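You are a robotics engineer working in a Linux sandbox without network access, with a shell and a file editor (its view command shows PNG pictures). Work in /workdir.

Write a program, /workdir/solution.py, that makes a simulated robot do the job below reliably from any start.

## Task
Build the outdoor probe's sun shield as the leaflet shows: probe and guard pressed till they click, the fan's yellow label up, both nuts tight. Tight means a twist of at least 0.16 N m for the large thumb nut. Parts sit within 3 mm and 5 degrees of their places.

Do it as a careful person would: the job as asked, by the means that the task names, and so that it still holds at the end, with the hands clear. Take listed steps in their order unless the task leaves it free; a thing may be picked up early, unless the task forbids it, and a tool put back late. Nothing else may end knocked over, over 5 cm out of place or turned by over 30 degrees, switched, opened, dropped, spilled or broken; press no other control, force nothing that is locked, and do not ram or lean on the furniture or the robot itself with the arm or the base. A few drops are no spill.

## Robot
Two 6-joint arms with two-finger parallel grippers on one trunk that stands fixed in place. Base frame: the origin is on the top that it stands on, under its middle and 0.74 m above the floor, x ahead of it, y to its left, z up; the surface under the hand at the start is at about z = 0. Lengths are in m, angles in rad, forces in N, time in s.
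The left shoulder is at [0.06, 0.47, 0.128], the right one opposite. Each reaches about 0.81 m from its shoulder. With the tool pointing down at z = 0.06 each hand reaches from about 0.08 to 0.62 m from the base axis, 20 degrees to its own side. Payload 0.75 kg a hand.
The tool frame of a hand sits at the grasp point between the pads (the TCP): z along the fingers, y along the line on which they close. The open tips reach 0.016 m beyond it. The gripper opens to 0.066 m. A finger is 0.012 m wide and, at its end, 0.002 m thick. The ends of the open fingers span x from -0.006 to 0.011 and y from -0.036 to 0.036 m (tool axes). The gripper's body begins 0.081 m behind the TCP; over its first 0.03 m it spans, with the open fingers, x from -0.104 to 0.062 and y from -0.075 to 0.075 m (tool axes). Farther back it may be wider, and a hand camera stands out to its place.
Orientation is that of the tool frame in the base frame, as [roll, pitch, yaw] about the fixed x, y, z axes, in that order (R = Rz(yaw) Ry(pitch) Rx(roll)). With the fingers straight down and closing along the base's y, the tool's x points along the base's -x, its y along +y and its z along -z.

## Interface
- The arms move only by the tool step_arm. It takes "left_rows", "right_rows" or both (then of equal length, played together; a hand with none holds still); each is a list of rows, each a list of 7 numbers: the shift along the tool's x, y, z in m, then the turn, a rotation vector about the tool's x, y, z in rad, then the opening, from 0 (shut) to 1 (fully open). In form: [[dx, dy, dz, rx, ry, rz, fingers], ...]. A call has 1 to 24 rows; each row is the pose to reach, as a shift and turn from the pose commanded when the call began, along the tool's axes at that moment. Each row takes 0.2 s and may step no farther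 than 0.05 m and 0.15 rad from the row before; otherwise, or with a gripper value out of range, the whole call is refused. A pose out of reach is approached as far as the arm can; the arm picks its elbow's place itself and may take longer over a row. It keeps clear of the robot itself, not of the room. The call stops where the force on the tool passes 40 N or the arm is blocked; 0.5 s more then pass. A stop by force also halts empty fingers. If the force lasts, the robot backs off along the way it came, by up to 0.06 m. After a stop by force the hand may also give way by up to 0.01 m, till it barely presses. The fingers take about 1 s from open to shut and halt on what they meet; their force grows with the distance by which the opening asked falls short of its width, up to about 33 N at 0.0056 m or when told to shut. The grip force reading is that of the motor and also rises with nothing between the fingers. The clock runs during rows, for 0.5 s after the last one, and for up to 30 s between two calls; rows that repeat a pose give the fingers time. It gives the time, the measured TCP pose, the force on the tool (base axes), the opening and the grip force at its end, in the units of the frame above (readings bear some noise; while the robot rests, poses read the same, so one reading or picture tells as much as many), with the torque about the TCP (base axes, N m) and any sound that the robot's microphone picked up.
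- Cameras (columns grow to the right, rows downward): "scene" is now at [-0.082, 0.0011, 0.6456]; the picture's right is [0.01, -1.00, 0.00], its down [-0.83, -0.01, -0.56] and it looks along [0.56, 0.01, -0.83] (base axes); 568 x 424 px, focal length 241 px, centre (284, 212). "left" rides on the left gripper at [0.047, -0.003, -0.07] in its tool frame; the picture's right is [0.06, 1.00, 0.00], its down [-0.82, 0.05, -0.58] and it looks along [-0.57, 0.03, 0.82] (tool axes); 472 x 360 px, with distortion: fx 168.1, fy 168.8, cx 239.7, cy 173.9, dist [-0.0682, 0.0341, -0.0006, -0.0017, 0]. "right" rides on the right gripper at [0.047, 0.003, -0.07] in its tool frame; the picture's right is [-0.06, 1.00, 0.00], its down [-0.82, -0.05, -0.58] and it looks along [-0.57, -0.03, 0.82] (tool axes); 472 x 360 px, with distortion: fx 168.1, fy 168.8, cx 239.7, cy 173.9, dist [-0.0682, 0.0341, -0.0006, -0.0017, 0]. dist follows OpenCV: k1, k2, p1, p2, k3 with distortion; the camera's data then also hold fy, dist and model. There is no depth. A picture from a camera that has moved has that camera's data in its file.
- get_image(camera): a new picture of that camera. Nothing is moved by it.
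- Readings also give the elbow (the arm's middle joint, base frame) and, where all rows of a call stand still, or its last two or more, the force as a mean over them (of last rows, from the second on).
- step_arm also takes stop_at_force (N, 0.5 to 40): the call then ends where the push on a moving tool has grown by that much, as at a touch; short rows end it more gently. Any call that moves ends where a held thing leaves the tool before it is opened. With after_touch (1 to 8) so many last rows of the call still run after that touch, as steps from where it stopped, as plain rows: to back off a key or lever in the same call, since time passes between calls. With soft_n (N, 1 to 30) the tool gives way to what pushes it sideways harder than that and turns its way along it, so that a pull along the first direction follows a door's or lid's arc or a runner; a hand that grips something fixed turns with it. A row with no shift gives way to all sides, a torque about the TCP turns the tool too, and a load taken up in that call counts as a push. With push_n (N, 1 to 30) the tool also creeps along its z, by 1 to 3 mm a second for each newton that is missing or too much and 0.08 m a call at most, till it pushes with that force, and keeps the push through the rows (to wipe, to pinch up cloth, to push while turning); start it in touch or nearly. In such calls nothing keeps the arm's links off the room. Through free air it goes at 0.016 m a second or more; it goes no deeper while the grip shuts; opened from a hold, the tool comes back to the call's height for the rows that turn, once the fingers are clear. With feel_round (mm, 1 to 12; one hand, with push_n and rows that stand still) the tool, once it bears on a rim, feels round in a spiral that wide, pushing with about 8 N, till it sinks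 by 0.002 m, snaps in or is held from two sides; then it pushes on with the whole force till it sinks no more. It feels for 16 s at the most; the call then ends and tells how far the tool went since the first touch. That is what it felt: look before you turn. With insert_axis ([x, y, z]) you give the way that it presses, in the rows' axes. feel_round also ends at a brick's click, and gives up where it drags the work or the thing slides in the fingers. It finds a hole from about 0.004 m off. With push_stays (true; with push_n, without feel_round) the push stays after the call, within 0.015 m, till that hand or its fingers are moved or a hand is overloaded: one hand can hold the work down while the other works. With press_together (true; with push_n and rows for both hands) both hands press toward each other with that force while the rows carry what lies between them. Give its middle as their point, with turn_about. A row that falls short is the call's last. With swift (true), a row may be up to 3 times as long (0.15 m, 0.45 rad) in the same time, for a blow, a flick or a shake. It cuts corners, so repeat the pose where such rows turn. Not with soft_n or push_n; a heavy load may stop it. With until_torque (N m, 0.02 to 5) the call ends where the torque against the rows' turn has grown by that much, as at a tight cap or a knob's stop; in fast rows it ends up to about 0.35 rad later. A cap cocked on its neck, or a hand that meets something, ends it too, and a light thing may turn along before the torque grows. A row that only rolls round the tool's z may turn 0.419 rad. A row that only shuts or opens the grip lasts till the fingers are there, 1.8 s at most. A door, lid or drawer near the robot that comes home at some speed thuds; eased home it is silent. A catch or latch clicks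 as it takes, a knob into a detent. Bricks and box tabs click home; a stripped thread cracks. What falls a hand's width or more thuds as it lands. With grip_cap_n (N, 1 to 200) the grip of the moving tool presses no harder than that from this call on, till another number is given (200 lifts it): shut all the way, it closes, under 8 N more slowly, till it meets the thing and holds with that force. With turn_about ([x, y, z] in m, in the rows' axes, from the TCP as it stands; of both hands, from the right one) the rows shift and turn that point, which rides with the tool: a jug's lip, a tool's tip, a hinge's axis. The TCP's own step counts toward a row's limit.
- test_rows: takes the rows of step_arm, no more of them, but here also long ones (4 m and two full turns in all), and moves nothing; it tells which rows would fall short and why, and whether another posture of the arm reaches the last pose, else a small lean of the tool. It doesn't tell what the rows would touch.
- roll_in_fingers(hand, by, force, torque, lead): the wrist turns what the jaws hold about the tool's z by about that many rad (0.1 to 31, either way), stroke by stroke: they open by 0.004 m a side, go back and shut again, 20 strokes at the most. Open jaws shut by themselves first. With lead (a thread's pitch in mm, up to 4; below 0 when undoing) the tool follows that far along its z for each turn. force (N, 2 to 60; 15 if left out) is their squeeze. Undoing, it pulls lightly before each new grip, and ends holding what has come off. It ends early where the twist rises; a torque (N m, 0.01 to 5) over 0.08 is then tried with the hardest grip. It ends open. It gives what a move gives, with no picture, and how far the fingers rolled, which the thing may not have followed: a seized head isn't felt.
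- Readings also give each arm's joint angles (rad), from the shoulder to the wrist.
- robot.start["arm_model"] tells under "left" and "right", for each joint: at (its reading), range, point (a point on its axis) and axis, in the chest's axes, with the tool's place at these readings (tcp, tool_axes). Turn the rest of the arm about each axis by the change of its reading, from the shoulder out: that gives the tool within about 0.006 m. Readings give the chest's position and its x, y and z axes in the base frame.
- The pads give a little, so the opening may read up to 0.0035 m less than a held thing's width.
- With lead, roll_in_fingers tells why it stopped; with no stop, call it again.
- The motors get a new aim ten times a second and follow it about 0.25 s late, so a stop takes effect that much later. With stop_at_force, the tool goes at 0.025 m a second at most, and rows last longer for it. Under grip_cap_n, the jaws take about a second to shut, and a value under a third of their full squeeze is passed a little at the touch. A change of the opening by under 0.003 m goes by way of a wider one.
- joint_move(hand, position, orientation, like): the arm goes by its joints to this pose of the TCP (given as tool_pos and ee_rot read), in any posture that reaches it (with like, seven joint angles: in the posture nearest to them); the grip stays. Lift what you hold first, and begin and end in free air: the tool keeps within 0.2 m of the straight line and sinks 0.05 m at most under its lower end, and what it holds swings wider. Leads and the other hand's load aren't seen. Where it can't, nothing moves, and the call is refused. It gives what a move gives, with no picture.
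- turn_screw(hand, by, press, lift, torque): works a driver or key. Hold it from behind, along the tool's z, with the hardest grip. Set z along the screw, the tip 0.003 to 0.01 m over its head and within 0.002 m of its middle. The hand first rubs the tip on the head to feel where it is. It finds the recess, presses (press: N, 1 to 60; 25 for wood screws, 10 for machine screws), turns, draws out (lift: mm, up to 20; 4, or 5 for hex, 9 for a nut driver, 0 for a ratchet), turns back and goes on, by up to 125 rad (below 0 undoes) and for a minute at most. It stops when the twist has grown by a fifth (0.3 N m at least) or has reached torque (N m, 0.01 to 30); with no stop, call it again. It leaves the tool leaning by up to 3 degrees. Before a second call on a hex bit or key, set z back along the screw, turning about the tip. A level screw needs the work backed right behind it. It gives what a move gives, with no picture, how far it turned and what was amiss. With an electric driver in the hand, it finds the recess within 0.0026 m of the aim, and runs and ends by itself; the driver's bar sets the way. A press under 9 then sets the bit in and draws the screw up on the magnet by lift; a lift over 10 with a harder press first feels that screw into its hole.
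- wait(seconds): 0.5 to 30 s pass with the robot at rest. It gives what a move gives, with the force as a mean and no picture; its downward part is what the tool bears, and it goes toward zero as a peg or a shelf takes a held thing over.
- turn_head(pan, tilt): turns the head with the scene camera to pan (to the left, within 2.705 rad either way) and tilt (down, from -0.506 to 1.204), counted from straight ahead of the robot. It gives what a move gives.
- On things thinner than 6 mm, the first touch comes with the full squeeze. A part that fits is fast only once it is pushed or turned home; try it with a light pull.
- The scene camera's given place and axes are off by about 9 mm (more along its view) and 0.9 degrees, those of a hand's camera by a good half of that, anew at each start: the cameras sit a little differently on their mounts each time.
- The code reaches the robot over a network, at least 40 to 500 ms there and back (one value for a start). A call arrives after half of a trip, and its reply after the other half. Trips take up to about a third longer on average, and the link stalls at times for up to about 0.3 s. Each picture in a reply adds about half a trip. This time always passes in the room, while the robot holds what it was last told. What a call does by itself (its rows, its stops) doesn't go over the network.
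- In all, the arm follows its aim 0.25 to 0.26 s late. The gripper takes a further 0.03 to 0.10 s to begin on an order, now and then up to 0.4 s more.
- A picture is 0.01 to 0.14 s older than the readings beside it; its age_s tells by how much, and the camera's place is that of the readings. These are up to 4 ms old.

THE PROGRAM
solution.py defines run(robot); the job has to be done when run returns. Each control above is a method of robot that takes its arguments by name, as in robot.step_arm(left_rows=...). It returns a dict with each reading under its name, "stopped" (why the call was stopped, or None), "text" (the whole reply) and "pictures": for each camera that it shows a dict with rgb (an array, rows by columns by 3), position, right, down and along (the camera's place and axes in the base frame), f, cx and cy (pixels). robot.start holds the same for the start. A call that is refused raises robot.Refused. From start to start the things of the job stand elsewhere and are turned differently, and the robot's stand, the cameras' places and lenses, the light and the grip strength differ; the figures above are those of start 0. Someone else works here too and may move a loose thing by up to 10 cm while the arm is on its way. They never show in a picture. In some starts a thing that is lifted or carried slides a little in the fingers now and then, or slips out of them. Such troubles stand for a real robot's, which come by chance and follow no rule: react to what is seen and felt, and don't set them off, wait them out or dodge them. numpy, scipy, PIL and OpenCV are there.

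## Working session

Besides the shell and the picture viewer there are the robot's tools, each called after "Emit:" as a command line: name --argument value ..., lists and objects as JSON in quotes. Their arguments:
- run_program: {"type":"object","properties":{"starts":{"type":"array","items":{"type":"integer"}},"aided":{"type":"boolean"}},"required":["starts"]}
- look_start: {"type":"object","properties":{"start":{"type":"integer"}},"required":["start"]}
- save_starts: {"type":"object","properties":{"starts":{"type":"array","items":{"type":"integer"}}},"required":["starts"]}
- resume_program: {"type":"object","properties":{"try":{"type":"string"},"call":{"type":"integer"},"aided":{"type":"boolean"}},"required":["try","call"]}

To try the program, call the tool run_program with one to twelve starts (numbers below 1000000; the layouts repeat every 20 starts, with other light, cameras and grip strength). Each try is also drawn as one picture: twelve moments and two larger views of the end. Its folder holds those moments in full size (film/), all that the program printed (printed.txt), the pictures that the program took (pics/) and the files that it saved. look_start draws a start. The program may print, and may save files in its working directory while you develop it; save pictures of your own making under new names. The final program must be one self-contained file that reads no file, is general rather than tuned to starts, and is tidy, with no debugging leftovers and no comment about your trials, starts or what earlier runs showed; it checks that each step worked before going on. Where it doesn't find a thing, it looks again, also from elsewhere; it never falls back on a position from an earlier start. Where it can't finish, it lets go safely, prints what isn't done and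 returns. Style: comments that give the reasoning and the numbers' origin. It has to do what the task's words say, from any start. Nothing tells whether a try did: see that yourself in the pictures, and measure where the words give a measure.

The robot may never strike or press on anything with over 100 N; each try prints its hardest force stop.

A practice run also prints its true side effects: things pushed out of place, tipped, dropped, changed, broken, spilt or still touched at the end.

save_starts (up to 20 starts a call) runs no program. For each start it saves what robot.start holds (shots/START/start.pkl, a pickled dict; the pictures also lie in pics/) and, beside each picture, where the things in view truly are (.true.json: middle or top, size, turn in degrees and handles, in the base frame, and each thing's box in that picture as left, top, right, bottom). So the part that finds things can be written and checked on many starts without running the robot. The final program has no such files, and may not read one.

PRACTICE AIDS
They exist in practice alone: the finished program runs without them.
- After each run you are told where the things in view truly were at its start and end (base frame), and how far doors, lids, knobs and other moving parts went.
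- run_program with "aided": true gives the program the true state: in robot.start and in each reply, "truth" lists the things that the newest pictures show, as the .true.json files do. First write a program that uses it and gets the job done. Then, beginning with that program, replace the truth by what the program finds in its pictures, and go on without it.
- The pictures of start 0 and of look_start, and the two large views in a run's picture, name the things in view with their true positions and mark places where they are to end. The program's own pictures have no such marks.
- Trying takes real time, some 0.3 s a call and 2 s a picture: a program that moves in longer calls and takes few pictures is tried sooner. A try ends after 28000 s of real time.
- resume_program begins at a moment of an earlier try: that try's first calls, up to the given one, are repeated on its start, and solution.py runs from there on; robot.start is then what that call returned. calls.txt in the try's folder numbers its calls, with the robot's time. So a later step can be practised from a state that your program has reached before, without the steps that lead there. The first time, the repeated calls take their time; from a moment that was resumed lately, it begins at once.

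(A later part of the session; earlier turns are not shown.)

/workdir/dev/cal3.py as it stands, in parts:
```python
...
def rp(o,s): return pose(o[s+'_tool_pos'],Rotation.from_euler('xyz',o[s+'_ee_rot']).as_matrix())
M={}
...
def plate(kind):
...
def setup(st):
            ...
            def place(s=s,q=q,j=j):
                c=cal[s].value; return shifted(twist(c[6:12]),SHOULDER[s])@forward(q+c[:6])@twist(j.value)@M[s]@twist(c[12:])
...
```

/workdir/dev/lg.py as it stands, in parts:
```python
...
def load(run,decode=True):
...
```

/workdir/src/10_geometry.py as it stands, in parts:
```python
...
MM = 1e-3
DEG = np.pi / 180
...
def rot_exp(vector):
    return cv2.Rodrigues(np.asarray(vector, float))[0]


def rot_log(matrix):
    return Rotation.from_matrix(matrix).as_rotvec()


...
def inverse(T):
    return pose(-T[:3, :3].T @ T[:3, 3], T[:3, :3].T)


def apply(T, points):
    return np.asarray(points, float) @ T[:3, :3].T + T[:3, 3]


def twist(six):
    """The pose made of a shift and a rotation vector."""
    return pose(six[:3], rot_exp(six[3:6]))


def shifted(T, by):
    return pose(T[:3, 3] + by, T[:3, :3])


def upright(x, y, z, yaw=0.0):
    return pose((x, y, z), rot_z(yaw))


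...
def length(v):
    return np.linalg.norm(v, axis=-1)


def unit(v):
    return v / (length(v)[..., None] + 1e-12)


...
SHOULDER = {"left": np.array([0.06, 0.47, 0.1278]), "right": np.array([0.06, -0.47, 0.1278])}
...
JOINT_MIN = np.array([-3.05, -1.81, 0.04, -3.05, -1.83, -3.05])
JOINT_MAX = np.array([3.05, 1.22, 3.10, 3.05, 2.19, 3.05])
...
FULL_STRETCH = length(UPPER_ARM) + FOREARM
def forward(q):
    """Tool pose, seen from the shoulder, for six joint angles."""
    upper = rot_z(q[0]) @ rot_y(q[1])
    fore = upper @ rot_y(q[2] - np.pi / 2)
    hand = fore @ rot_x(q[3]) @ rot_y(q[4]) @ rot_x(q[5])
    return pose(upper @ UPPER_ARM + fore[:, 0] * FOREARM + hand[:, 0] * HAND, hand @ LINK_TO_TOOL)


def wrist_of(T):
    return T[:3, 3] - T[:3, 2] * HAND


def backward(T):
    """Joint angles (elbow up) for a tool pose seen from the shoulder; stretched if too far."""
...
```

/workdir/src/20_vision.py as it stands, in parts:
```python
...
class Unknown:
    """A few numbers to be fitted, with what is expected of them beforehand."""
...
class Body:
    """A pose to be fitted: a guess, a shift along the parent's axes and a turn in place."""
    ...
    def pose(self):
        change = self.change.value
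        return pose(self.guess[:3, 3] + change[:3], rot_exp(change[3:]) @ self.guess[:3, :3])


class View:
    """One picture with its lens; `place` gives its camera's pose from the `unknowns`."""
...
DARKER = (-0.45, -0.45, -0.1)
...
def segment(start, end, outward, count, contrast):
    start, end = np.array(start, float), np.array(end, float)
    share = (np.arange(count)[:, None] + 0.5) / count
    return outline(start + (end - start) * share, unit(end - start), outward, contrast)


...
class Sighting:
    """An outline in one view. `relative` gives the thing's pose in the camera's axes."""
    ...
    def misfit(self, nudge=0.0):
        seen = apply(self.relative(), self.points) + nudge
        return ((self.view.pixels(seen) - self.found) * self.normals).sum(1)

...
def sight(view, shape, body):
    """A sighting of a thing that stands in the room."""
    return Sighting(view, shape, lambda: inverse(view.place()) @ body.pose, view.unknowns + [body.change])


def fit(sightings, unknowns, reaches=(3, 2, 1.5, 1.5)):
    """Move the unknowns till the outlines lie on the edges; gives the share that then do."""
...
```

View /workdir/v/a.png

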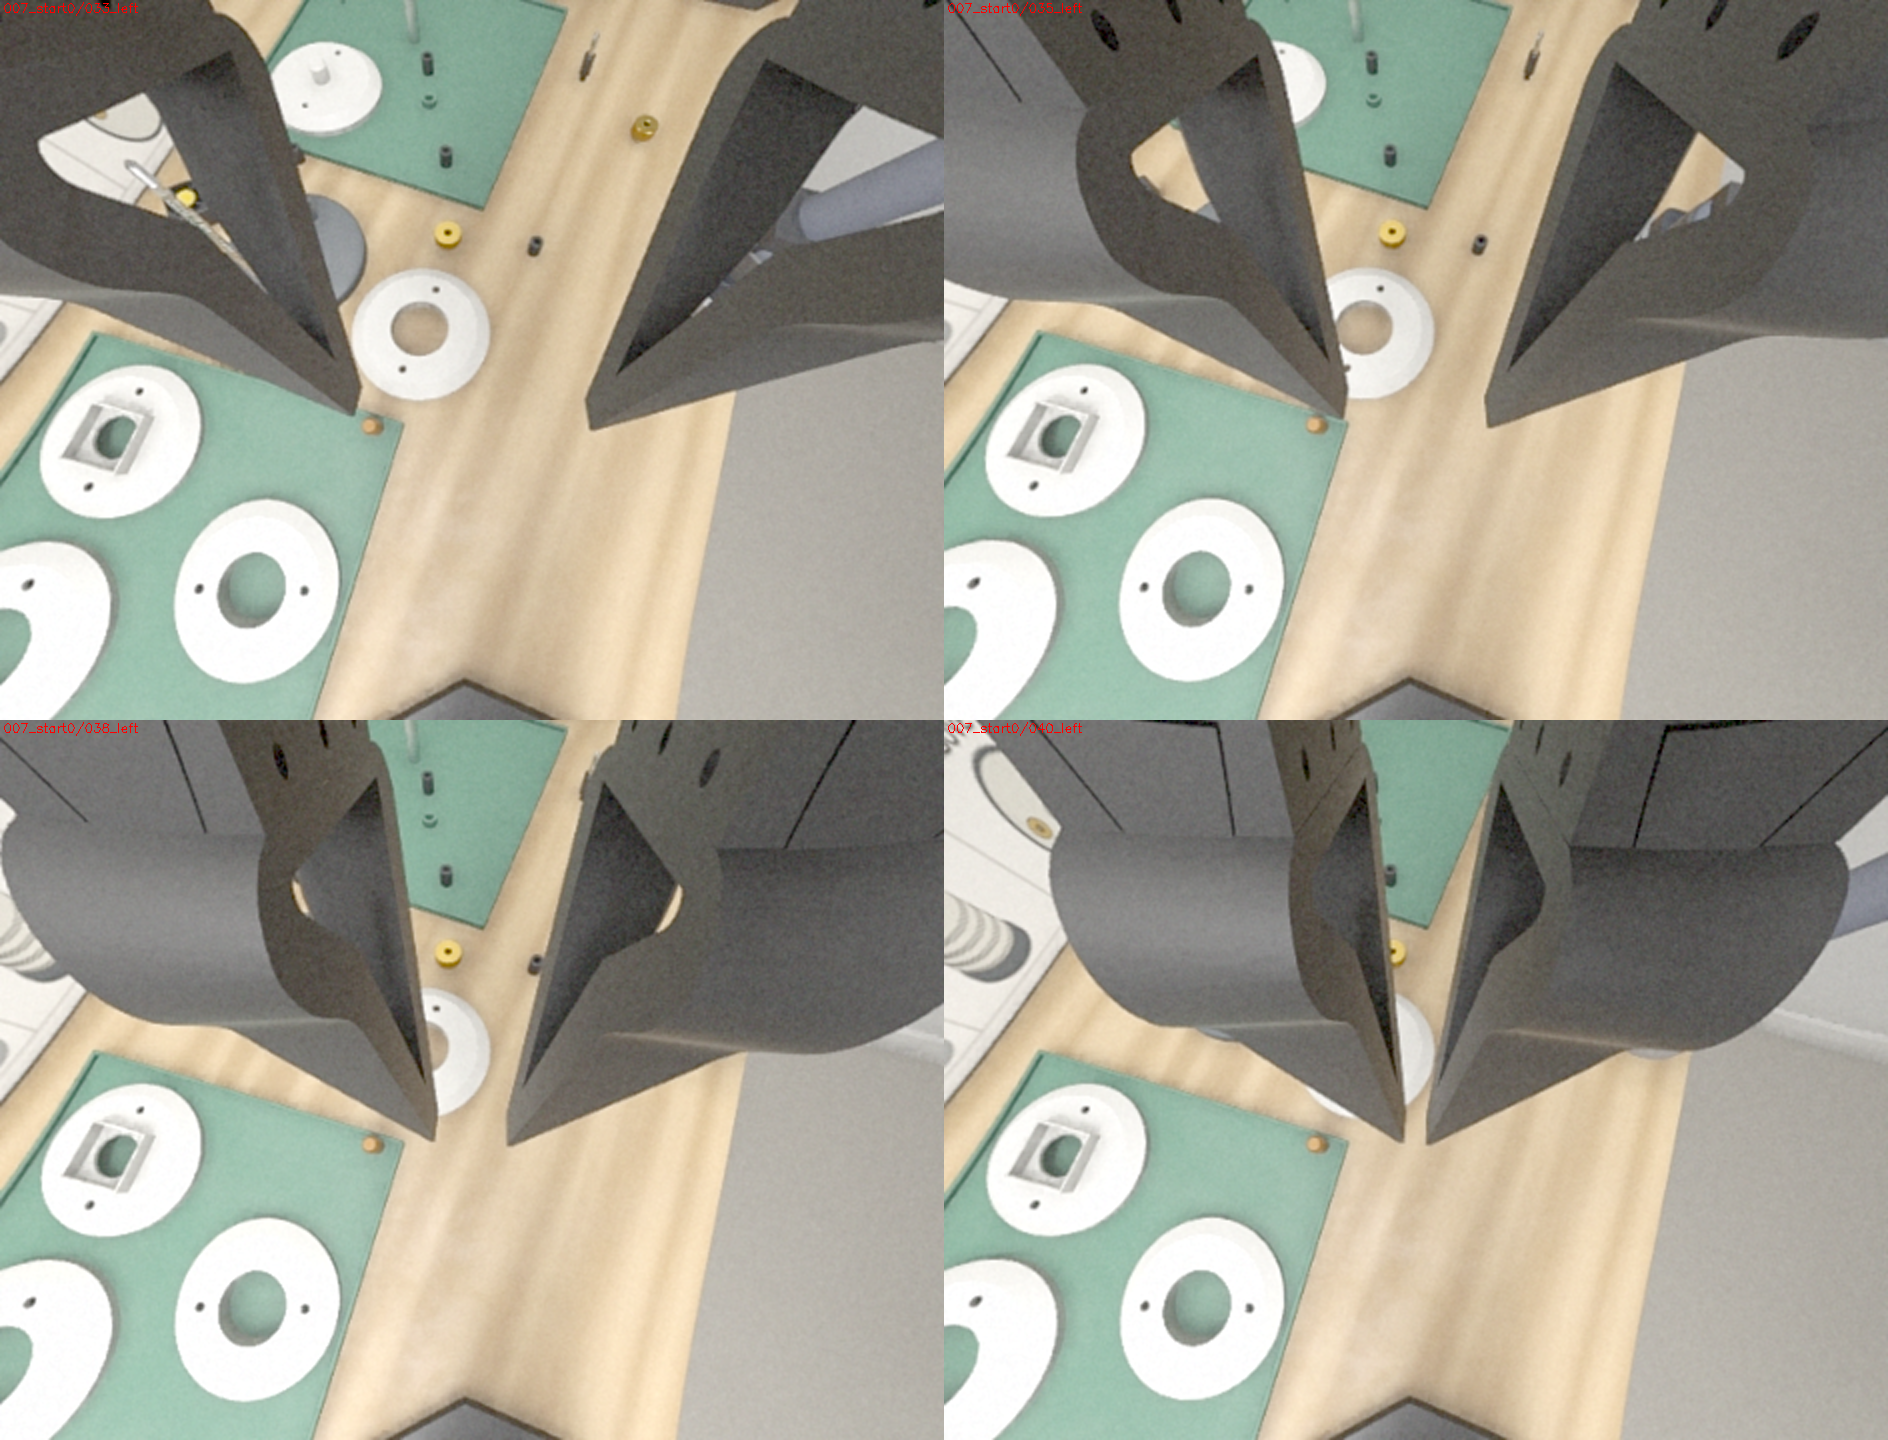

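```bash
cd /workdir/dev && cat > fing.py <<'EOF'
from cal3 import *
np.set_printoptions(precision=2,suppress=True,linewidth=220,formatter={'float':lambda x:'%6.2f'%x})
DK=(-.4,-.4,-.2)
LINES={'A':((-3,0,16),(-23,5,-40),(-1,-1,0)),'B':((9,2,16),(20,14,-18),(1,1,0)),'C':((-2,0,16),(8,0,16),(0,-1,1))}
bod={(k,sg):Body(pose(np.mean(v[:2],0)*MM*(1,sg,1)),[.003]*3+[.08 if k!='C' else .01]*3) for k,v in LINES.items() for sg in(1,-1)}
def shp(k,sg):
    a,b,o=[np.array(x)*(1,sg,1) for x in LINES[k]]; m=(a+b)/2
    e=segment((a-m)*MM*.92,(b-m)*MM*.92,unit(o*1.),5 if k=='C' else 24,DK); return lambda eye:e
S=[];U=[];FS=[];CAL={};VV={}
for st in range(10):
    L,views,cal=setup(st); c,js=pickle.load(open(f'/tmp/cal{st}.pkl','rb'))
    B=[(t['name'],Body(upright(*t['centre'][:2],t['foot_top_z'][0],t['yaw']*DEG),[.0004,.0004,.0002,1e-4,1e-4,.01])) for t in L[0][2]['truth'] if t['name'] in('louvre ring','fan deck','shield roof')]
    for s in M:
        if s=='right' and st in(2,5,7): continue
        cal[s].value=c[s].copy(); U.append(cal[s]); CAL[st,s]=cal[s]
        for v,j in zip(views,js):
            if v.side!=s: continue
            if v.tag=='survey':
                v.j.value=j; U.append(v.j); S+=[sight(v,plate(k),b) for k,b in B if length(v.place()[:3,3]-b.pose[:3,3])<.6]
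            else:
                VV.setdefault((st,s),[]).append(v)
                for (k,sg),b in bod.items():
                    if k=='C' and v.open<.03: continue
                    f=Sighting(v,shp(k,sg),lambda v=v,b=b,sg=sg,c=cal[s],s=s:inverse(M[s]@twist(c.value[12:]))@shifted(b.pose,(0,sg*v.open/2,0)),[cal[s],b.change],masked=False); f.k=(k,sg); f.st=(st,s); FS.append(f)
print([v.open for v in VV[0,'left']])
BU=[b.change for b in bod.values()]
print(fit(FS,BU,(10,8,6,4,3)))
print(fit(FS+S,BU+U,(4,3,2,1.5,1.5)))
for (k,sg),b in bod.items():
    a,c,o=[np.array(x)*(1,sg,1) for x in LINES[k]]; m=(a+c)/2
    print(k,sg,apply(b.pose,(a-m)*MM)*1e3,apply(b.pose,(c-m)*MM)*1e3,'rms',np.median(abs(np.concatenate([f.misfit() for f in FS if f.k==(k,sg)]))))
for k,c in CAL.items(): print(k[0],k[1][0],c.value*1e3)
pickle.dump({k:c.value for k,c in CAL.items()},open('/tmp/calall.pkl','wb'))
for op in range(4):
    print(op,np.array([np.median(np.concatenate([f.misfit() for f in FS if f.k==kk and f.view is VV[f.st][op]] or [[0]])) for kk in bod]))
EOF
time OMP_NUM_THREADS=1 python fing.py
```

```text
[0.066, 0.0399, 0.0201, 0.006]
0.7398078043098427
0.9806932703311307
A 1 [ -1.37   0.16  15.41] [-21.73   5.88 -40.40] rms 0.09000519319189457
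A -1 [ -1.29   0.10  15.36] [-21.57  -5.54 -40.48] rms 0.0958637736250239
B 1 [  8.62   1.79  16.05] [ 15.43  16.85 -17.83] rms 0.10386368172455542
B -1 [  8.82  -1.38  15.91] [ 15.57 -16.45 -17.98] rms 0.0853215745567245
C 1 [ -2.00   0.06  15.83] [  8.00   0.06  15.83] rms 0.07365944205827278
C -1 [ -2.00   0.11  15.99] [  8.00   0.10  15.99] rms 0.09479025789282916
0 l [  5.67  -5.94  -1.31 -17.57  37.65  56.95   6.91   3.30  -0.50  -3.75   6.90   0.05   2.68  -2.76  -0.76   3.27  -5.16  -3.27]
0 r [ 11.89   3.92  -1.88 -33.41  -4.64 -16.52   0.41   1.44  -2.19   0.02  -3.91   0.48   0.56  -3.87   5.89   5.39  -7.89  -0.92]
1 l [  4.98   3.09 -11.31 -12.58 -22.07   6.32  -6.61  -1.58  -1.25  -1.05   2.08   0.02  -3.00  -2.13  -7.87   4.76  -0.40  -8.41]
1 r [ -2.70  -1.50  -5.62   8.87  35.19  34.32   6.29   0.41  -3.15   0.60   1.19  -0.11   0.41  -1.23   7.37  -8.34  -7.85  -5.51]
2 l [-23.37  -8.68  -2.55  79.65  20.54  -5.30   2.10  -2.80  -2.33   4.03   4.95  -1.11   2.90   3.62   4.86  -1.09  -1.86   9.09]
3 l [ -6.13  -6.09  -0.39  20.79 -18.21 -17.11  -4.88  -0.81  -1.41  -0.68   2.82  -0.42   5.36  -2.18   2.24   4.55   4.45  -5.34]
3 r [ 14.00  -7.13 -21.24 -42.25  17.02 -49.21   0.54   2.16  -6.38  -0.90   8.65   0.56  -0.29   1.16  -1.15  -2.60   6.68   2.57]
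4 l [ 13.15   8.64  -4.95 -42.34  19.94   0.60   2.99   0.22   0.05  -2.86  -4.18   0.35   2.10   2.63   0.16   3.76   0.06  -8.05]
4 r [-12.19  -2.47  -6.13  48.33  -1.04 -26.03   1.28  -1.55  -2.82   4.73   3.96  -0.48   2.34  -3.55   1.82   1.70  -8.80   7.32]
5 l [  0.22  -1.10   2.17  -1.23 -12.25  23.44  -1.06   2.29   0.58   0.91  -0.21  -0.17  -0.79   0.67   6.41   3.31  -7.62   9.56]
6 l [  8.34  -9.74   5.14 -26.01  41.02  78.83   9.82  -0.53   0.61   3.34   6.37   0.15  -3.22  -0.78  -9.59  -2.99  -5.72   4.87]
6 r [ -8.73   2.72 -13.14  33.31  29.96  46.61   3.63  -1.04  -3.01   5.45   2.83  -0.35   2.27  -3.39  -1.79   6.21  -4.92  -3.87]
7 l [ -4.72   0.36  -9.81  16.22   7.76  -4.83   1.03  -1.74  -0.77   2.36   3.27  -0.37  -0.18  -0.39   6.43   9.45  -9.14  11.05]
8 l [ -8.47   5.40   2.29  30.83   7.21 -82.57   4.10  -3.00   0.55  -0.68  -4.95  -0.52  -3.14   0.85   0.52  -0.89  -0.16  -2.74]
8 r [  7.65   4.77   3.97 -39.13  57.79 -36.84   9.52   2.20   1.65  -1.79  -3.02   0.31  -5.23  -1.85  -4.62   1.69 -10.04   4.77]
9 l [ 17.71  -9.69  -2.74 -52.83  24.94  21.09   5.60   1.18  -0.34  -1.08  10.85   0.53  -2.62  -1.11   2.98   6.25   5.05   4.71]
9 r [ -6.07  -5.08  -0.07  24.88  -6.35 -74.66  -0.10  -0.35  -2.47   0.93   0.62  -0.24   0.91  -2.22   4.83  -3.00  -0.18   2.06]
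0 [ -0.02  -0.00  -0.03  -0.03  -0.01   0.03]
1 [  0.02  -0.00  -0.03  -0.00   0.02  -0.04]
2 [ -0.01  -0.04   0.02   0.01   0.00   0.00]
3 [  0.01   0.04   0.04  -0.01   0.00   0.00]
real	0m34.804s
user	0m33.043s
sys	0m0.965s
```

```bash
cd /workdir/dev
cat > fr.py <<'EOF'
from cal3 import *
np.set_printoptions(precision=1,suppress=True,linewidth=220,formatter={'float':lambda x:'%5.1f'%x})
for run in ['005_start0','005_start20']+[f'007_start{k}' for k in range(6)]:
    L=lg.load(run,False)
    for s in M:
        cmd=rp(L[0][2],s); D=[]
        for n,kw,o in L[1:]:
            if n=='step_arm' and s+'_rows' in kw:
                rows=kw[s+'_rows']; q0=backward(shifted(cmd,-SHOULDER[s])); cmd=cmd@twist(np.array(rows[-1][:6]))
                if o['stopped'] or 'reach' in o['text']: break
                q1=backward(shifted(cmd,-SHOULDER[s])); qa=backward(shifted(rp(o,s),-SHOULDER[s]))
                if len(rows)>3 and rows[-1]==rows[-2]: D.append((q1-q0,qa-q1,q1))
        if len(D)<5: continue
        D=np.array(D)*1e3; out=''
        for j in range(6):
            for sg in (1,-1):
                m=D[:,0,j]*sg>60
                out+=' %5.1f(%3.1f)'%(D[m,1,j].mean(),D[m,1,j].std()) if m.any() else '    --     '
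            out+=' |'
        print(run[:3],run[9:],s[0],len(D),out)
print(L[0][2]['left_tool_pos'],L[0][2]['left_ee_rot'],L[5][2].get('left_ee_rot'))
EOF
OMP_NUM_THREADS=1 python fr.py
```

```text
Traceback (most recent call last):
  File "/workdir/dev/fr.py", line 6, in <module>
    cmd=rp(L[0][2],s); D=[]
           ~^^^
IndexError: list index out of range
```

```bash
cd /workdir/dev && sed -i "s/for run in \['005_start0','005_start20'\]+/for run in /" fr.py && OMP_NUM_THREADS=1 python fr.py
```

```text
007 0 l 20    2.7(2.9)  -2.7(6.3) |  -2.6(5.4)   8.0(3.2) |  -1.3(5.4)   0.9(11.5) |  11.6(5.9)   8.2(15.7) |  -2.0(3.2)   4.0(7.2) |  -2.5(10.2)   2.0(7.3) |
007 0 r 15   -2.9(4.7) -14.9(8.8) |  -7.5(1.4)   4.4(6.9) |   2.2(5.6)  14.4(0.5) |    --         --      |  -6.7(1.4)  -1.3(3.7) |   1.8(0.0)   0.1(13.9) |
007 1 l 16    5.6(6.9)   5.3(8.5) |  -9.7(1.1)  11.6(4.6) |  -6.8(3.2)  11.5(6.2) |  -2.9(0.0)  -5.1(0.0) |  -5.5(4.0)   5.9(2.2) |   0.8(2.6)   8.0(3.7) |
007 1 r 15    0.1(8.0)  -7.5(7.2) | -14.0(5.3)   8.2(9.6) |   2.0(6.5)  16.6(7.0) |    --         --      |  -5.0(4.2)  -3.9(4.4) |  -5.7(0.0)   3.5(6.1) |
007 2 l 16    5.1(1.5)   3.6(2.7) |  -6.0(1.4)   8.6(1.1) |  -1.1(0.8)   8.3(2.5) |  -6.2(0.0)  -7.8(0.0) |  -4.8(2.0)   2.5(3.3) |   4.8(4.5)   6.5(3.8) |
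007 2 r 15   -1.3(4.4)  -8.4(5.3) | -12.3(1.1)   9.4(7.4) |  -1.4(2.7)  16.1(5.9) |    --         --      |  -5.4(4.0)   1.0(2.8) |  -3.2(0.0)   0.4(7.9) |
007 3 l 16    6.4(2.8)   3.1(3.0) |  -3.7(7.2)  10.4(7.1) |   1.0(6.9)   4.4(17.3) |  -4.6(0.0) -13.2(0.0) | -11.7(1.0)  -1.1(8.1) |   6.2(2.2)  11.6(5.1) |
007 3 r 15   -3.8(6.2)  -6.2(7.3) |  -5.6(4.1)   8.2(8.4) |   0.5(5.5)   2.7(3.2) |    --         --      |   2.2(2.7)   0.5(3.0) |  -0.3(0.0)  -1.7(4.4) |
007 4 l 16    1.2(4.6)   1.3(2.0) | -14.1(6.1)   7.2(6.8) |   0.5(7.4)  16.3(9.8) |  -1.4(0.0)  -7.7(0.0) | -10.2(1.1)   3.3(2.0) |  -1.0(3.0)   6.6(1.7) |
007 4 r 15   -1.9(3.2)  -3.9(5.5) |  -0.4(14.0)   8.6(7.5) |   1.1(8.3)  -7.7(22.5) |    --         --      |   3.3(12.6)  -6.8(2.0) |  -3.0(0.0)   3.8(7.4) |
007 5 l 16    4.3(2.3)   3.0(2.5) |  -6.2(1.5)  10.0(2.2) |  -4.7(3.6)   9.9(1.6) |  -4.0(0.0)  -9.9(0.0) |  -4.9(1.3)   3.7(3.6) |   1.7(5.5)   8.9(1.5) |
007 5 r 15   -0.4(4.7)  -9.0(8.2) | -11.3(2.4)   9.4(6.8) |   0.5(2.6)  14.0(0.7) |    --         --      |  -7.0(3.8)   1.4(2.4) |  -2.3(0.0)  -3.6(10.0) |
[0.2729, 0.2255, 0.3154] [3.131, -0.007, 3.14] None
```

```bash
cd /workdir/dev && cat > fr.py <<'EOF'
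from cal3 import *
np.set_printoptions(precision=1,suppress=True,linewidth=220,formatter={'float':lambda x:'%5.1f'%x})
for run in [f'007_start{k}' for k in range(6)]:
    L=lg.load(run,False)
    for s in M:
        def D(g):
          cmd=rp(L[0][2],s)@twist(g); D=[]
          for n,kw,o in L[1:]:
            if n=='step_arm' and s+'_rows' in kw:
                rows=kw[s+'_rows']; q0=backward(shifted(cmd,-SHOULDER[s])); cmd=cmd@twist(np.array(rows[-1][:6]))
                if o['stopped'] or 'reach' in o['text']: break
                q1=backward(shifted(cmd,-SHOULDER[s])); qa=backward(shifted(rp(o,s),-SHOULDER[s]))
                if len(rows)>3 and rows[-1]==rows[-2]: D.append((q1-q0,qa-q1,q1))
          return np.array(D)*1e3
        def res(p):
            d=D(p[:6]*1e-3); return (d[:,1]+np.sign(d[:,0])*p[6:12])*(abs(d[:,0])>60)
        r=least_squares(lambda p:np.r_[res(p).ravel(),p*.01],np.zeros(12),loss='soft_l1',diff_step=1e-3,x_scale=1)
        e=res(r.x); print(run[9:],s[0],r.x[:6],r.x[6:],np.sqrt((e**2).sum(0)/np.maximum(1,(e!=0).sum(0))),L[0][2][s+'_ee_rot'])
print(L[0][2]['arm_model']['left'].keys()); print(L[1][2]['text'])
EOF
OMP_NUM_THREADS=1 python fr.py
```

```text
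0 l [ -1.2   0.4  -1.7   1.5  -9.2  -1.5] [ -2.0   7.1   5.4  -0.4   2.5   3.4] [  3.6   6.4   7.5   8.9   5.1   6.6] [3.134, -0.014, 3.14]
0 r [ -2.8  -2.4  -0.9  -4.1  -2.4   8.0] [ -5.2   6.2   4.4  -0.0   2.4   2.7] [  5.6   7.4   5.3   0.0   3.2  10.4] [-3.128, -0.01, -3.136]
1 l [  0.4   0.9   0.8   0.0   3.0   2.1] [ -0.7  10.0   7.9  -1.0   5.6   3.8] [  7.5   3.1   3.0   2.0   2.8   3.4] [3.131, -0.011, 3.14]
1 r [ -0.2  -1.0  -1.4  -4.6  -3.5   0.2] [  0.1  12.9   5.2  -0.0   1.3   5.0] [  6.8   9.2   7.9   0.0   4.4   3.2] [-3.127, -0.011, -3.136]
2 l [ -0.2   1.0  -0.1   5.1   2.7   0.7] [ -0.6   5.8   4.0   0.2   3.2   0.0] [  1.5   4.1   1.7   0.3   2.9   3.7] [3.129, -0.009, 3.138]
2 r [  0.2  -0.9  -0.9  -7.6   3.4   1.7] [ -2.0   8.6   6.9  -0.0   1.9   2.5] [  3.1   8.7   3.5   0.0   4.1   4.8] [-3.129, -0.01, -3.136]
3 l [ -0.6   0.4  -0.1   7.6   1.8   1.7] [ -1.8   8.1   7.4  -2.5   6.5   2.8] [  2.3   7.8  13.6   0.0   6.3   3.2] [3.129, -0.009, 3.138]
3 r [  0.3   0.6  -3.3 -11.2   1.0   1.1] [  0.7   5.2  -0.9  -0.0  -0.8  -0.2] [  6.0   9.5   5.4   0.0   3.6   2.0] [-3.128, -0.011, -3.138]
4 l [  1.3   0.7   1.9   1.3   5.0   0.2] [  0.0   9.0   7.8  -3.4   6.5   4.6] [  3.0   6.7   7.4   0.5   1.9   2.3] [3.133, -0.012, 3.138]
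4 r [ -2.4   0.1  -4.5  -7.4 -14.9   2.5] [  0.3  10.6  -8.3   0.0   0.6   3.8] [  4.1  10.4  10.4   0.0   6.9   4.1] [-3.129, -0.009, -3.136]
5 l [ -0.5   0.4   0.7   3.8   5.0  -0.2] [ -0.9   7.4   6.4  -2.9   3.7   4.4] [  2.4   3.1   3.0   0.7   3.3   4.7] [3.131, -0.007, 3.14]
5 r [ -1.1  -1.5  -0.6  -3.9  -1.5   3.2] [ -2.6  10.2   6.0  -0.0   4.5   2.0] [  5.3   7.3   3.4   0.0   3.9   7.3] [-3.129, -0.011, 3.141]
dict_keys(['at', 'range', 'point', 'axis', 'slides', 'tcp', 'tool_axes'])
time_s: 2.5
left_tool_pos: [0.3206, 0.47, 0.2385]
left_ee_rot: [-3.131, -0.007, 3.14]
left_ft_force: [3.7, -0.3, 3.4]
left_mean force: [3.07, 0.19, 1.78]
left_ft_torque: [0.03, 0.15, 0.01]
left_opening: 0.0659
left_grip_force: 0.1
left_joint angles: [-0.007, -0.319, 0.0, 1.868, 0.01, 1.6, -0.01]
left_elbow: [0.022, 0.47, 0.4321]
right_tool_pos: [0.343, -0.0818, 0.216]
right_ee_rot: [-3.129, -0.009, 3.14]
right_ft_force: [2.2, 2.4, 2.1]
right_mean force: [1.55, 2.58, 1.45]
right_ft_torque: [-0.12, 0.07, 0.03]
right_opening: 0.0659
right_grip_force: 0.0
right_joint angles: [0.941, 0.461, 0.0, 0.958, 0.002, 1.738, 0.941]
right_elbow: [0.1699, -0.319, 0.3699]
left joints allow a turn about the tool's z of: [2.967, -2.967]
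chest position: [0.0, -0.0001, 0.1279]
chest axes: [[1.0, 0.0, 0.0], [0.0, 1.0, 0.0], [0.0, 0.0, 1.0]]
head pan, tilt: [0.169, 1.011]
```

```bash
cd /workdir && cat > src/40_arm.py <<'EOF'


# ----------------------------------------------------------------------------
# An arm: its errors, its moves and its camera
# ----------------------------------------------------------------------------

MOUNT = {"left": twist((0.0473, -0.0028, -0.0700, -0.4898, -0.4617, 1.4594)),
         "right": twist((0.0472, 0.0028, -0.0699, -0.4691, -0.4980, 1.5745))}
WIDEST = 66 * MM
ROW_SHIFT, ROW_TURN, CALL_ROWS = 0.045, 0.14, 24  # just inside what step_arm accepts


def between(a, b, share):
    """The pose that lies this share of the way from a to b."""
    turn = rot_exp(share * rot_log(b[:3, :3] @ a[:3, :3].T))
    return pose(a[:3, 3] + share * (b[:3, 3] - a[:3, 3]), turn @ a[:3, :3])


def apart(a, b):
    """The distance and the angle between two poses."""
    return length(a[:3, 3] - b[:3, 3]), length(rot_log(a[:3, :3].T @ b[:3, :3]))


class Arm:
    """Takes and gives true poses of the tool; what the motors read and are told stays inside."""

    def __init__(self, robot, side):
        self.robot, self.side = robot, side
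        # The joints' zeros (the wrist's by some degrees) and the shoulder's pose are not known.
        self.errors = Unknown([0.015, 0.01, 0.012, 0.05, 0.035, 0.055] + [6 * MM] * 3 + [0.006] * 3)
        self.mount = Body(MOUNT[side], [6 * MM] * 3 + [0.01] * 3)
        self.fingers = WIDEST
        self.note(robot.start)
        self.aim_at_reading()

    def note(self, reply):
        self.reply = reply
        turn = Rotation.from_euler("xyz", reply[self.side + "_ee_rot"]).as_matrix()
        self.joints = backward(pose(reply[self.side + "_tool_pos"] - SHOULDER[self.side], turn))
        self.opening = reply[self.side + "_opening"]
        self.force = np.array(reply.get(self.side + "_mean force", reply[self.side + "_ft_force"]))

    def aim_at_reading(self):
        self.told, self.goal, self.trim = forward(self.joints), self.pose, np.zeros(6)

    @property
    def base(self):
        return shifted(twist(self.errors.value[6:]), SHOULDER[self.side])

    def pose_at(self, joints):
        return self.base @ forward(joints + self.errors.value[:6])

    @property
    def pose(self):
        return self.pose_at(self.joints)

    def joints_for(self, T):
        return backward(inverse(self.base) @ T) - self.errors.value[:6]

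    def spare_reach(self, T):
        """How much farther the arm could stretch at this pose; below 0 if it cannot take it."""
        joints = self.joints_for(T)
        if np.any(joints < JOINT_MIN) or np.any(joints > JOINT_MAX):
            return -1.0
        return FULL_STRETCH - length(wrist_of(inverse(self.base) @ T))

    def play(self, postures, **options):
        """Send joint postures as rows. Gives whether all of them ran."""
        for first in range(0, len(postures), CALL_ROWS):
            poses = [forward(q) for q in postures[first:first + CALL_ROWS]]
            steps = [inverse(self.told) @ T for T in poses]
            rows = [np.r_[T[:3, 3], rot_log(T[:3, :3]), self.fingers / WIDEST].tolist() for T in steps]
            self.note(self.robot.step_arm(**{self.side + "_rows": rows}, **options))
            if self.reply["stopped"]:
                self.aim_at_reading()
                return False
            self.told = poses[-1]
        return True

    def line(self, goal, step):
        """Postures along a straight line to the goal, `step` apart."""
        far, turn = apart(self.goal, goal)
        count = int(max(far / step, turn / min(ROW_TURN, 20 * step))) + 1
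        poses, self.goal = [between(self.goal, goal, (k + 1) / count) for k in range(count)], goal
        return [self.joints_for(T) + self.trim for T in poses]

    def sweep(self, goal):
        """Postures that take each joint evenly to the goal, so that none meets its limit."""
        start, end = self.joints_for(self.goal) + self.trim, self.joints_for(goal)
        self.goal, self.trim = goal, np.zeros(6)
        poses = [forward(q) for q in np.linspace(start, end, 9)]
        count = int(8 * max(np.max(np.divide(apart(a, b), (ROW_SHIFT, ROW_TURN))) for a, b in zip(poses, poses[1:])))
        shares = np.cumsum([0.3, 0.7] + [1.0] * count + [0.6, 0.25, 0.08])  # eased at both ends
        return [start + (end - start) * share for share in shares / shares[-1]]

    def still(self, count=2):
        return [self.joints_for(self.goal) + self.trim] * count

    def slide(self, goal, step=0.02, **options):
        return self.play(self.line(goal, step) + self.still(), **options)

    def grip(self, opening, **options):
        self.fingers = opening
        self.play(self.still(2), **options)
        return self.opening

    def look(self):
        """A picture from the hand's camera, placed by the present reading."""
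        return self.view_of(self.robot.get_image(camera=self.side)["pictures"][self.side])

    def view_of(self, picture):
        joints, rounding = self.joints, Unknown([0.15 * MM] * 3 + [0.001] * 3)
        view = View(picture, lambda: self.pose_at(joints) @ twist(rounding.value) @ self.mount.pose,
                    [self.errors, self.mount.change, rounding])
        view.opening = self.opening
        return view
EOF
cat > dev/cal4.py <<'EOF'
# truth-based calibration from runs/007 using tool readings -> /workdir/dev/cals.pkl
import sys,pickle,glob; import lg
for f in sorted(glob.glob('/workdir/src/*.py')): exec(open(f).read())
from cal3 import plate
np.set_printoptions(precision=1,suppress=True,linewidth=220,formatter={'float':lambda x:'%5.1f'%x})
def finger(opening):
    e=np.vstack([segment((-2*MM,.2*MM,13.5*MM),(-21*MM,5.5*MM,-38.6*MM),(-.7,-.7,0),24,DARKER),segment((9*MM,2.3*MM,14.5*MM),(15.2*MM,16*MM,-16.4*MM),(.7,.7,0),24,DARKER),segment((0,0,15.9*MM),(8*MM,0,15.9*MM),(0,-.7,.7),5,DARKER)])
    e[:,1]+=opening/2; return np.vstack([e,e*([1,-1,1]*3+[1]*3)])
OUT={}
for st in range(10):
    L=lg.load(f'007_start{st}')
    class R: start=L[0][2]
    arms={s:Arm(R,s) for s in MOUNT}; V={(s,t):[] for s in arms for t in('survey','finger')}
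    for i,(n,kw,o) in enumerate(L):
        if n=='note' and kw['tag'] in('survey','finger'):
            (s,p),=L[i+1][2]['pictures'].items(); arms[s].note(L[i-1][2]); V[s,kw['tag']].append(arms[s].view_of(p))
    B=[(t['name'],Body(upright(*t['centre'][:2],t['foot_top_z'][0],t['yaw']*DEG),[.0004,.0004,.0002,1e-4,1e-4,.01])) for t in L[0][2]['truth'] if t['name'] in('louvre ring','fan deck','shield roof')]
    for s,a in arms.items():
        FS=[Sighting(v,lambda eye,v=v:finger(v.opening),lambda:inverse(a.mount.pose),[a.mount.change],False) for v in V[s,'finger'][0:3:2]]
        f=fit(FS,[a.mount.change],(16,12,8,5,3,2,1.5))
        sv=V[s,'survey']; m=cv2.dilate((np.percentile([v.rgb.max(2) for v in sv],75,axis=0)<95).astype(np.uint8),np.ones((9,9)))>0
        for v in sv: v.hidden=m
        for far,reaches in ((.4,(20,16,12,8,5)),(.6,(8,6,4,3))):
            S=[sight(v,plate(k),b) for v in sv for k,b in B if length(v.place()[:3,3]-b.pose[:3,3])<far]
            fit(S,[a.errors],reaches)
        sh=fit(S+FS,[a.errors,a.mount.change]+[v.unknowns[2] for v in sv]+([b.change for k,b in B] if s=='left' else []),(3,2,1.5))
        print(st,s[0],'%.2f %.2f'%(f,sh),a.errors.value*1e3,a.mount.change.value*1e3)
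        OUT[round(L[0][2]['pictures']['left']['f'],3),s]=(a.errors.value,a.mount.change.value)
pickle.dump(OUT,open('cals.pkl','wb')); print(list(OUT))
EOF
cd dev && time OMP_NUM_THREADS=1 python cal4.py
```

```text
0 l 0.98 0.99 [  4.8  -5.8  -1.2 -17.4  37.5  57.4   6.9   1.2  -0.3  -2.5   6.3   0.8] [  3.3   2.5   1.3   6.2   1.7  -0.6]
0 r 0.99 1.00 [ 11.3   3.8  -2.2 -34.8  -3.3 -15.5   0.6   2.0  -1.9  -1.3  -4.7   1.8] [ -0.2   0.2   7.5   4.7   5.0   2.1]
1 l 0.99 1.00 [  2.7   4.4  -6.2 -12.7 -27.8   7.4  -6.9   0.5  -0.1  -1.0  -1.5   0.4] [  6.5  -3.5  -4.8   4.8   3.2  -7.7]
1 r 0.98 0.98 [ -1.6  -1.0  -4.6   6.9  34.7  37.4   6.7   0.6  -2.4   1.0   2.0  -0.2] [ -3.3  -0.1   7.3   8.3  -8.0  -1.9]
2 l 0.97 0.99 [-20.5  -7.9   2.9  78.3  15.6  -3.4   3.9  -4.5  -0.2   4.8   4.9  -3.3] [ -5.2   3.2   2.4  -4.3  -2.3   7.3]
2 r 0.97 0.98 [ 26.3   9.8  -7.1 -90.4  -8.3  87.6  -1.8   4.7   0.4  -0.4  -0.5   4.2] [ -1.1  -0.4   0.9  -1.5 -11.1  -0.4]
3 l 1.00 0.96 [ -4.9  -3.2   1.6  19.7 -20.0 -16.1  -3.3  -1.9  -0.1   1.0   1.5  -0.8] [  1.3   5.2   3.3  -0.7   3.4  -8.3]
3 r 0.99 0.99 [ 11.4  -3.2 -16.8 -42.3  12.4 -48.1  -0.6   3.6  -4.6   1.7   7.9   1.8] [ -0.2  -0.6  -1.1  -8.5  -3.7  -3.6]
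4 l 0.97 0.99 [ 11.6   3.9  -1.5 -42.8  16.7   1.1   3.2   1.9   0.2  -0.6  -2.5   1.9] [ -1.7   2.1  -1.0   4.6   1.9  -7.7]
4 r 0.99 0.97 [-11.6  -2.9  -2.8  46.0  -2.4 -25.3   1.1  -0.8  -2.9   6.2   2.5  -1.8] [  1.8   2.1   4.0   1.2   1.7   9.5]
5 l 0.97 0.99 [  0.3  -1.3   3.6  -0.5 -13.5  25.6  -1.7  -0.2   0.6   0.5  -0.5   0.0] [ -3.9  -0.5   5.2   1.2   2.4  11.4]
5 r 0.99 0.98 [  3.3   3.4 -14.9 -14.6   7.6 -120.9  -1.5   2.4  -2.6   0.4   1.0   0.5] [  1.7  -5.3  10.2  -5.9   5.5   9.4]
6 l 1.00 1.00 [  7.2  -3.9   4.7 -26.4  41.1  82.7   9.2   0.8   0.3  -0.3   1.4   1.2] [  6.4  -3.7  -6.9   1.3  -6.0   5.8]
6 r 0.95 0.98 [ -7.2   3.7  -8.7  32.4  26.1  49.3   4.1  -1.4  -0.9   4.4   1.9  -1.2] [  3.7   2.2   1.0   4.7   6.3  -2.2]
7 l 0.96 0.98 [ -5.4  -0.5  -3.3  16.1   2.3  -5.1  -0.3  -0.7  -0.6   0.9   1.1  -0.9] [ -2.9  -0.0   5.8   1.6   8.1  13.4]
7 r 1.00 0.96 [  3.0  -0.3  -5.8  -7.6 -21.3  87.8  -4.1   0.7  -2.1   5.8   3.0   0.5] [  4.4  -0.9  -7.5   0.1  -8.2   3.5]
8 l 0.98 0.97 [ -6.9   4.0   6.1  30.0   6.5 -81.4   3.4  -2.0   0.5   0.9  -6.7  -1.1] [ -0.7  -3.0   0.4   2.5  -3.0  -2.6]
8 r 1.00 0.99 [  9.6  -0.0  -1.7 -39.8  65.7 -33.7  11.4   3.5  -2.1  -1.7  -1.0   1.5] [  4.4  -5.3  -2.2   3.4   2.7   7.7]
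9 l 0.99 0.99 [ 16.5  -7.0  -1.3 -52.7  22.6  23.4   3.6   1.6  -0.3  -2.2   7.3   2.6] [ -0.6  -2.6   3.5  -6.1   5.5  -0.1]
9 r 1.00 0.99 [ -5.7  -4.3  -0.0  22.9  -7.1 -72.5  -0.7   0.1  -2.3  -0.2  -0.8  -0.9] [ -1.0   0.5   5.8  -2.9  -3.7  -0.3]
[(168.1, 'left'), (168.1, 'right')]
real	0m48.491s
user	0m46.539s
sys	0m0.339s
```

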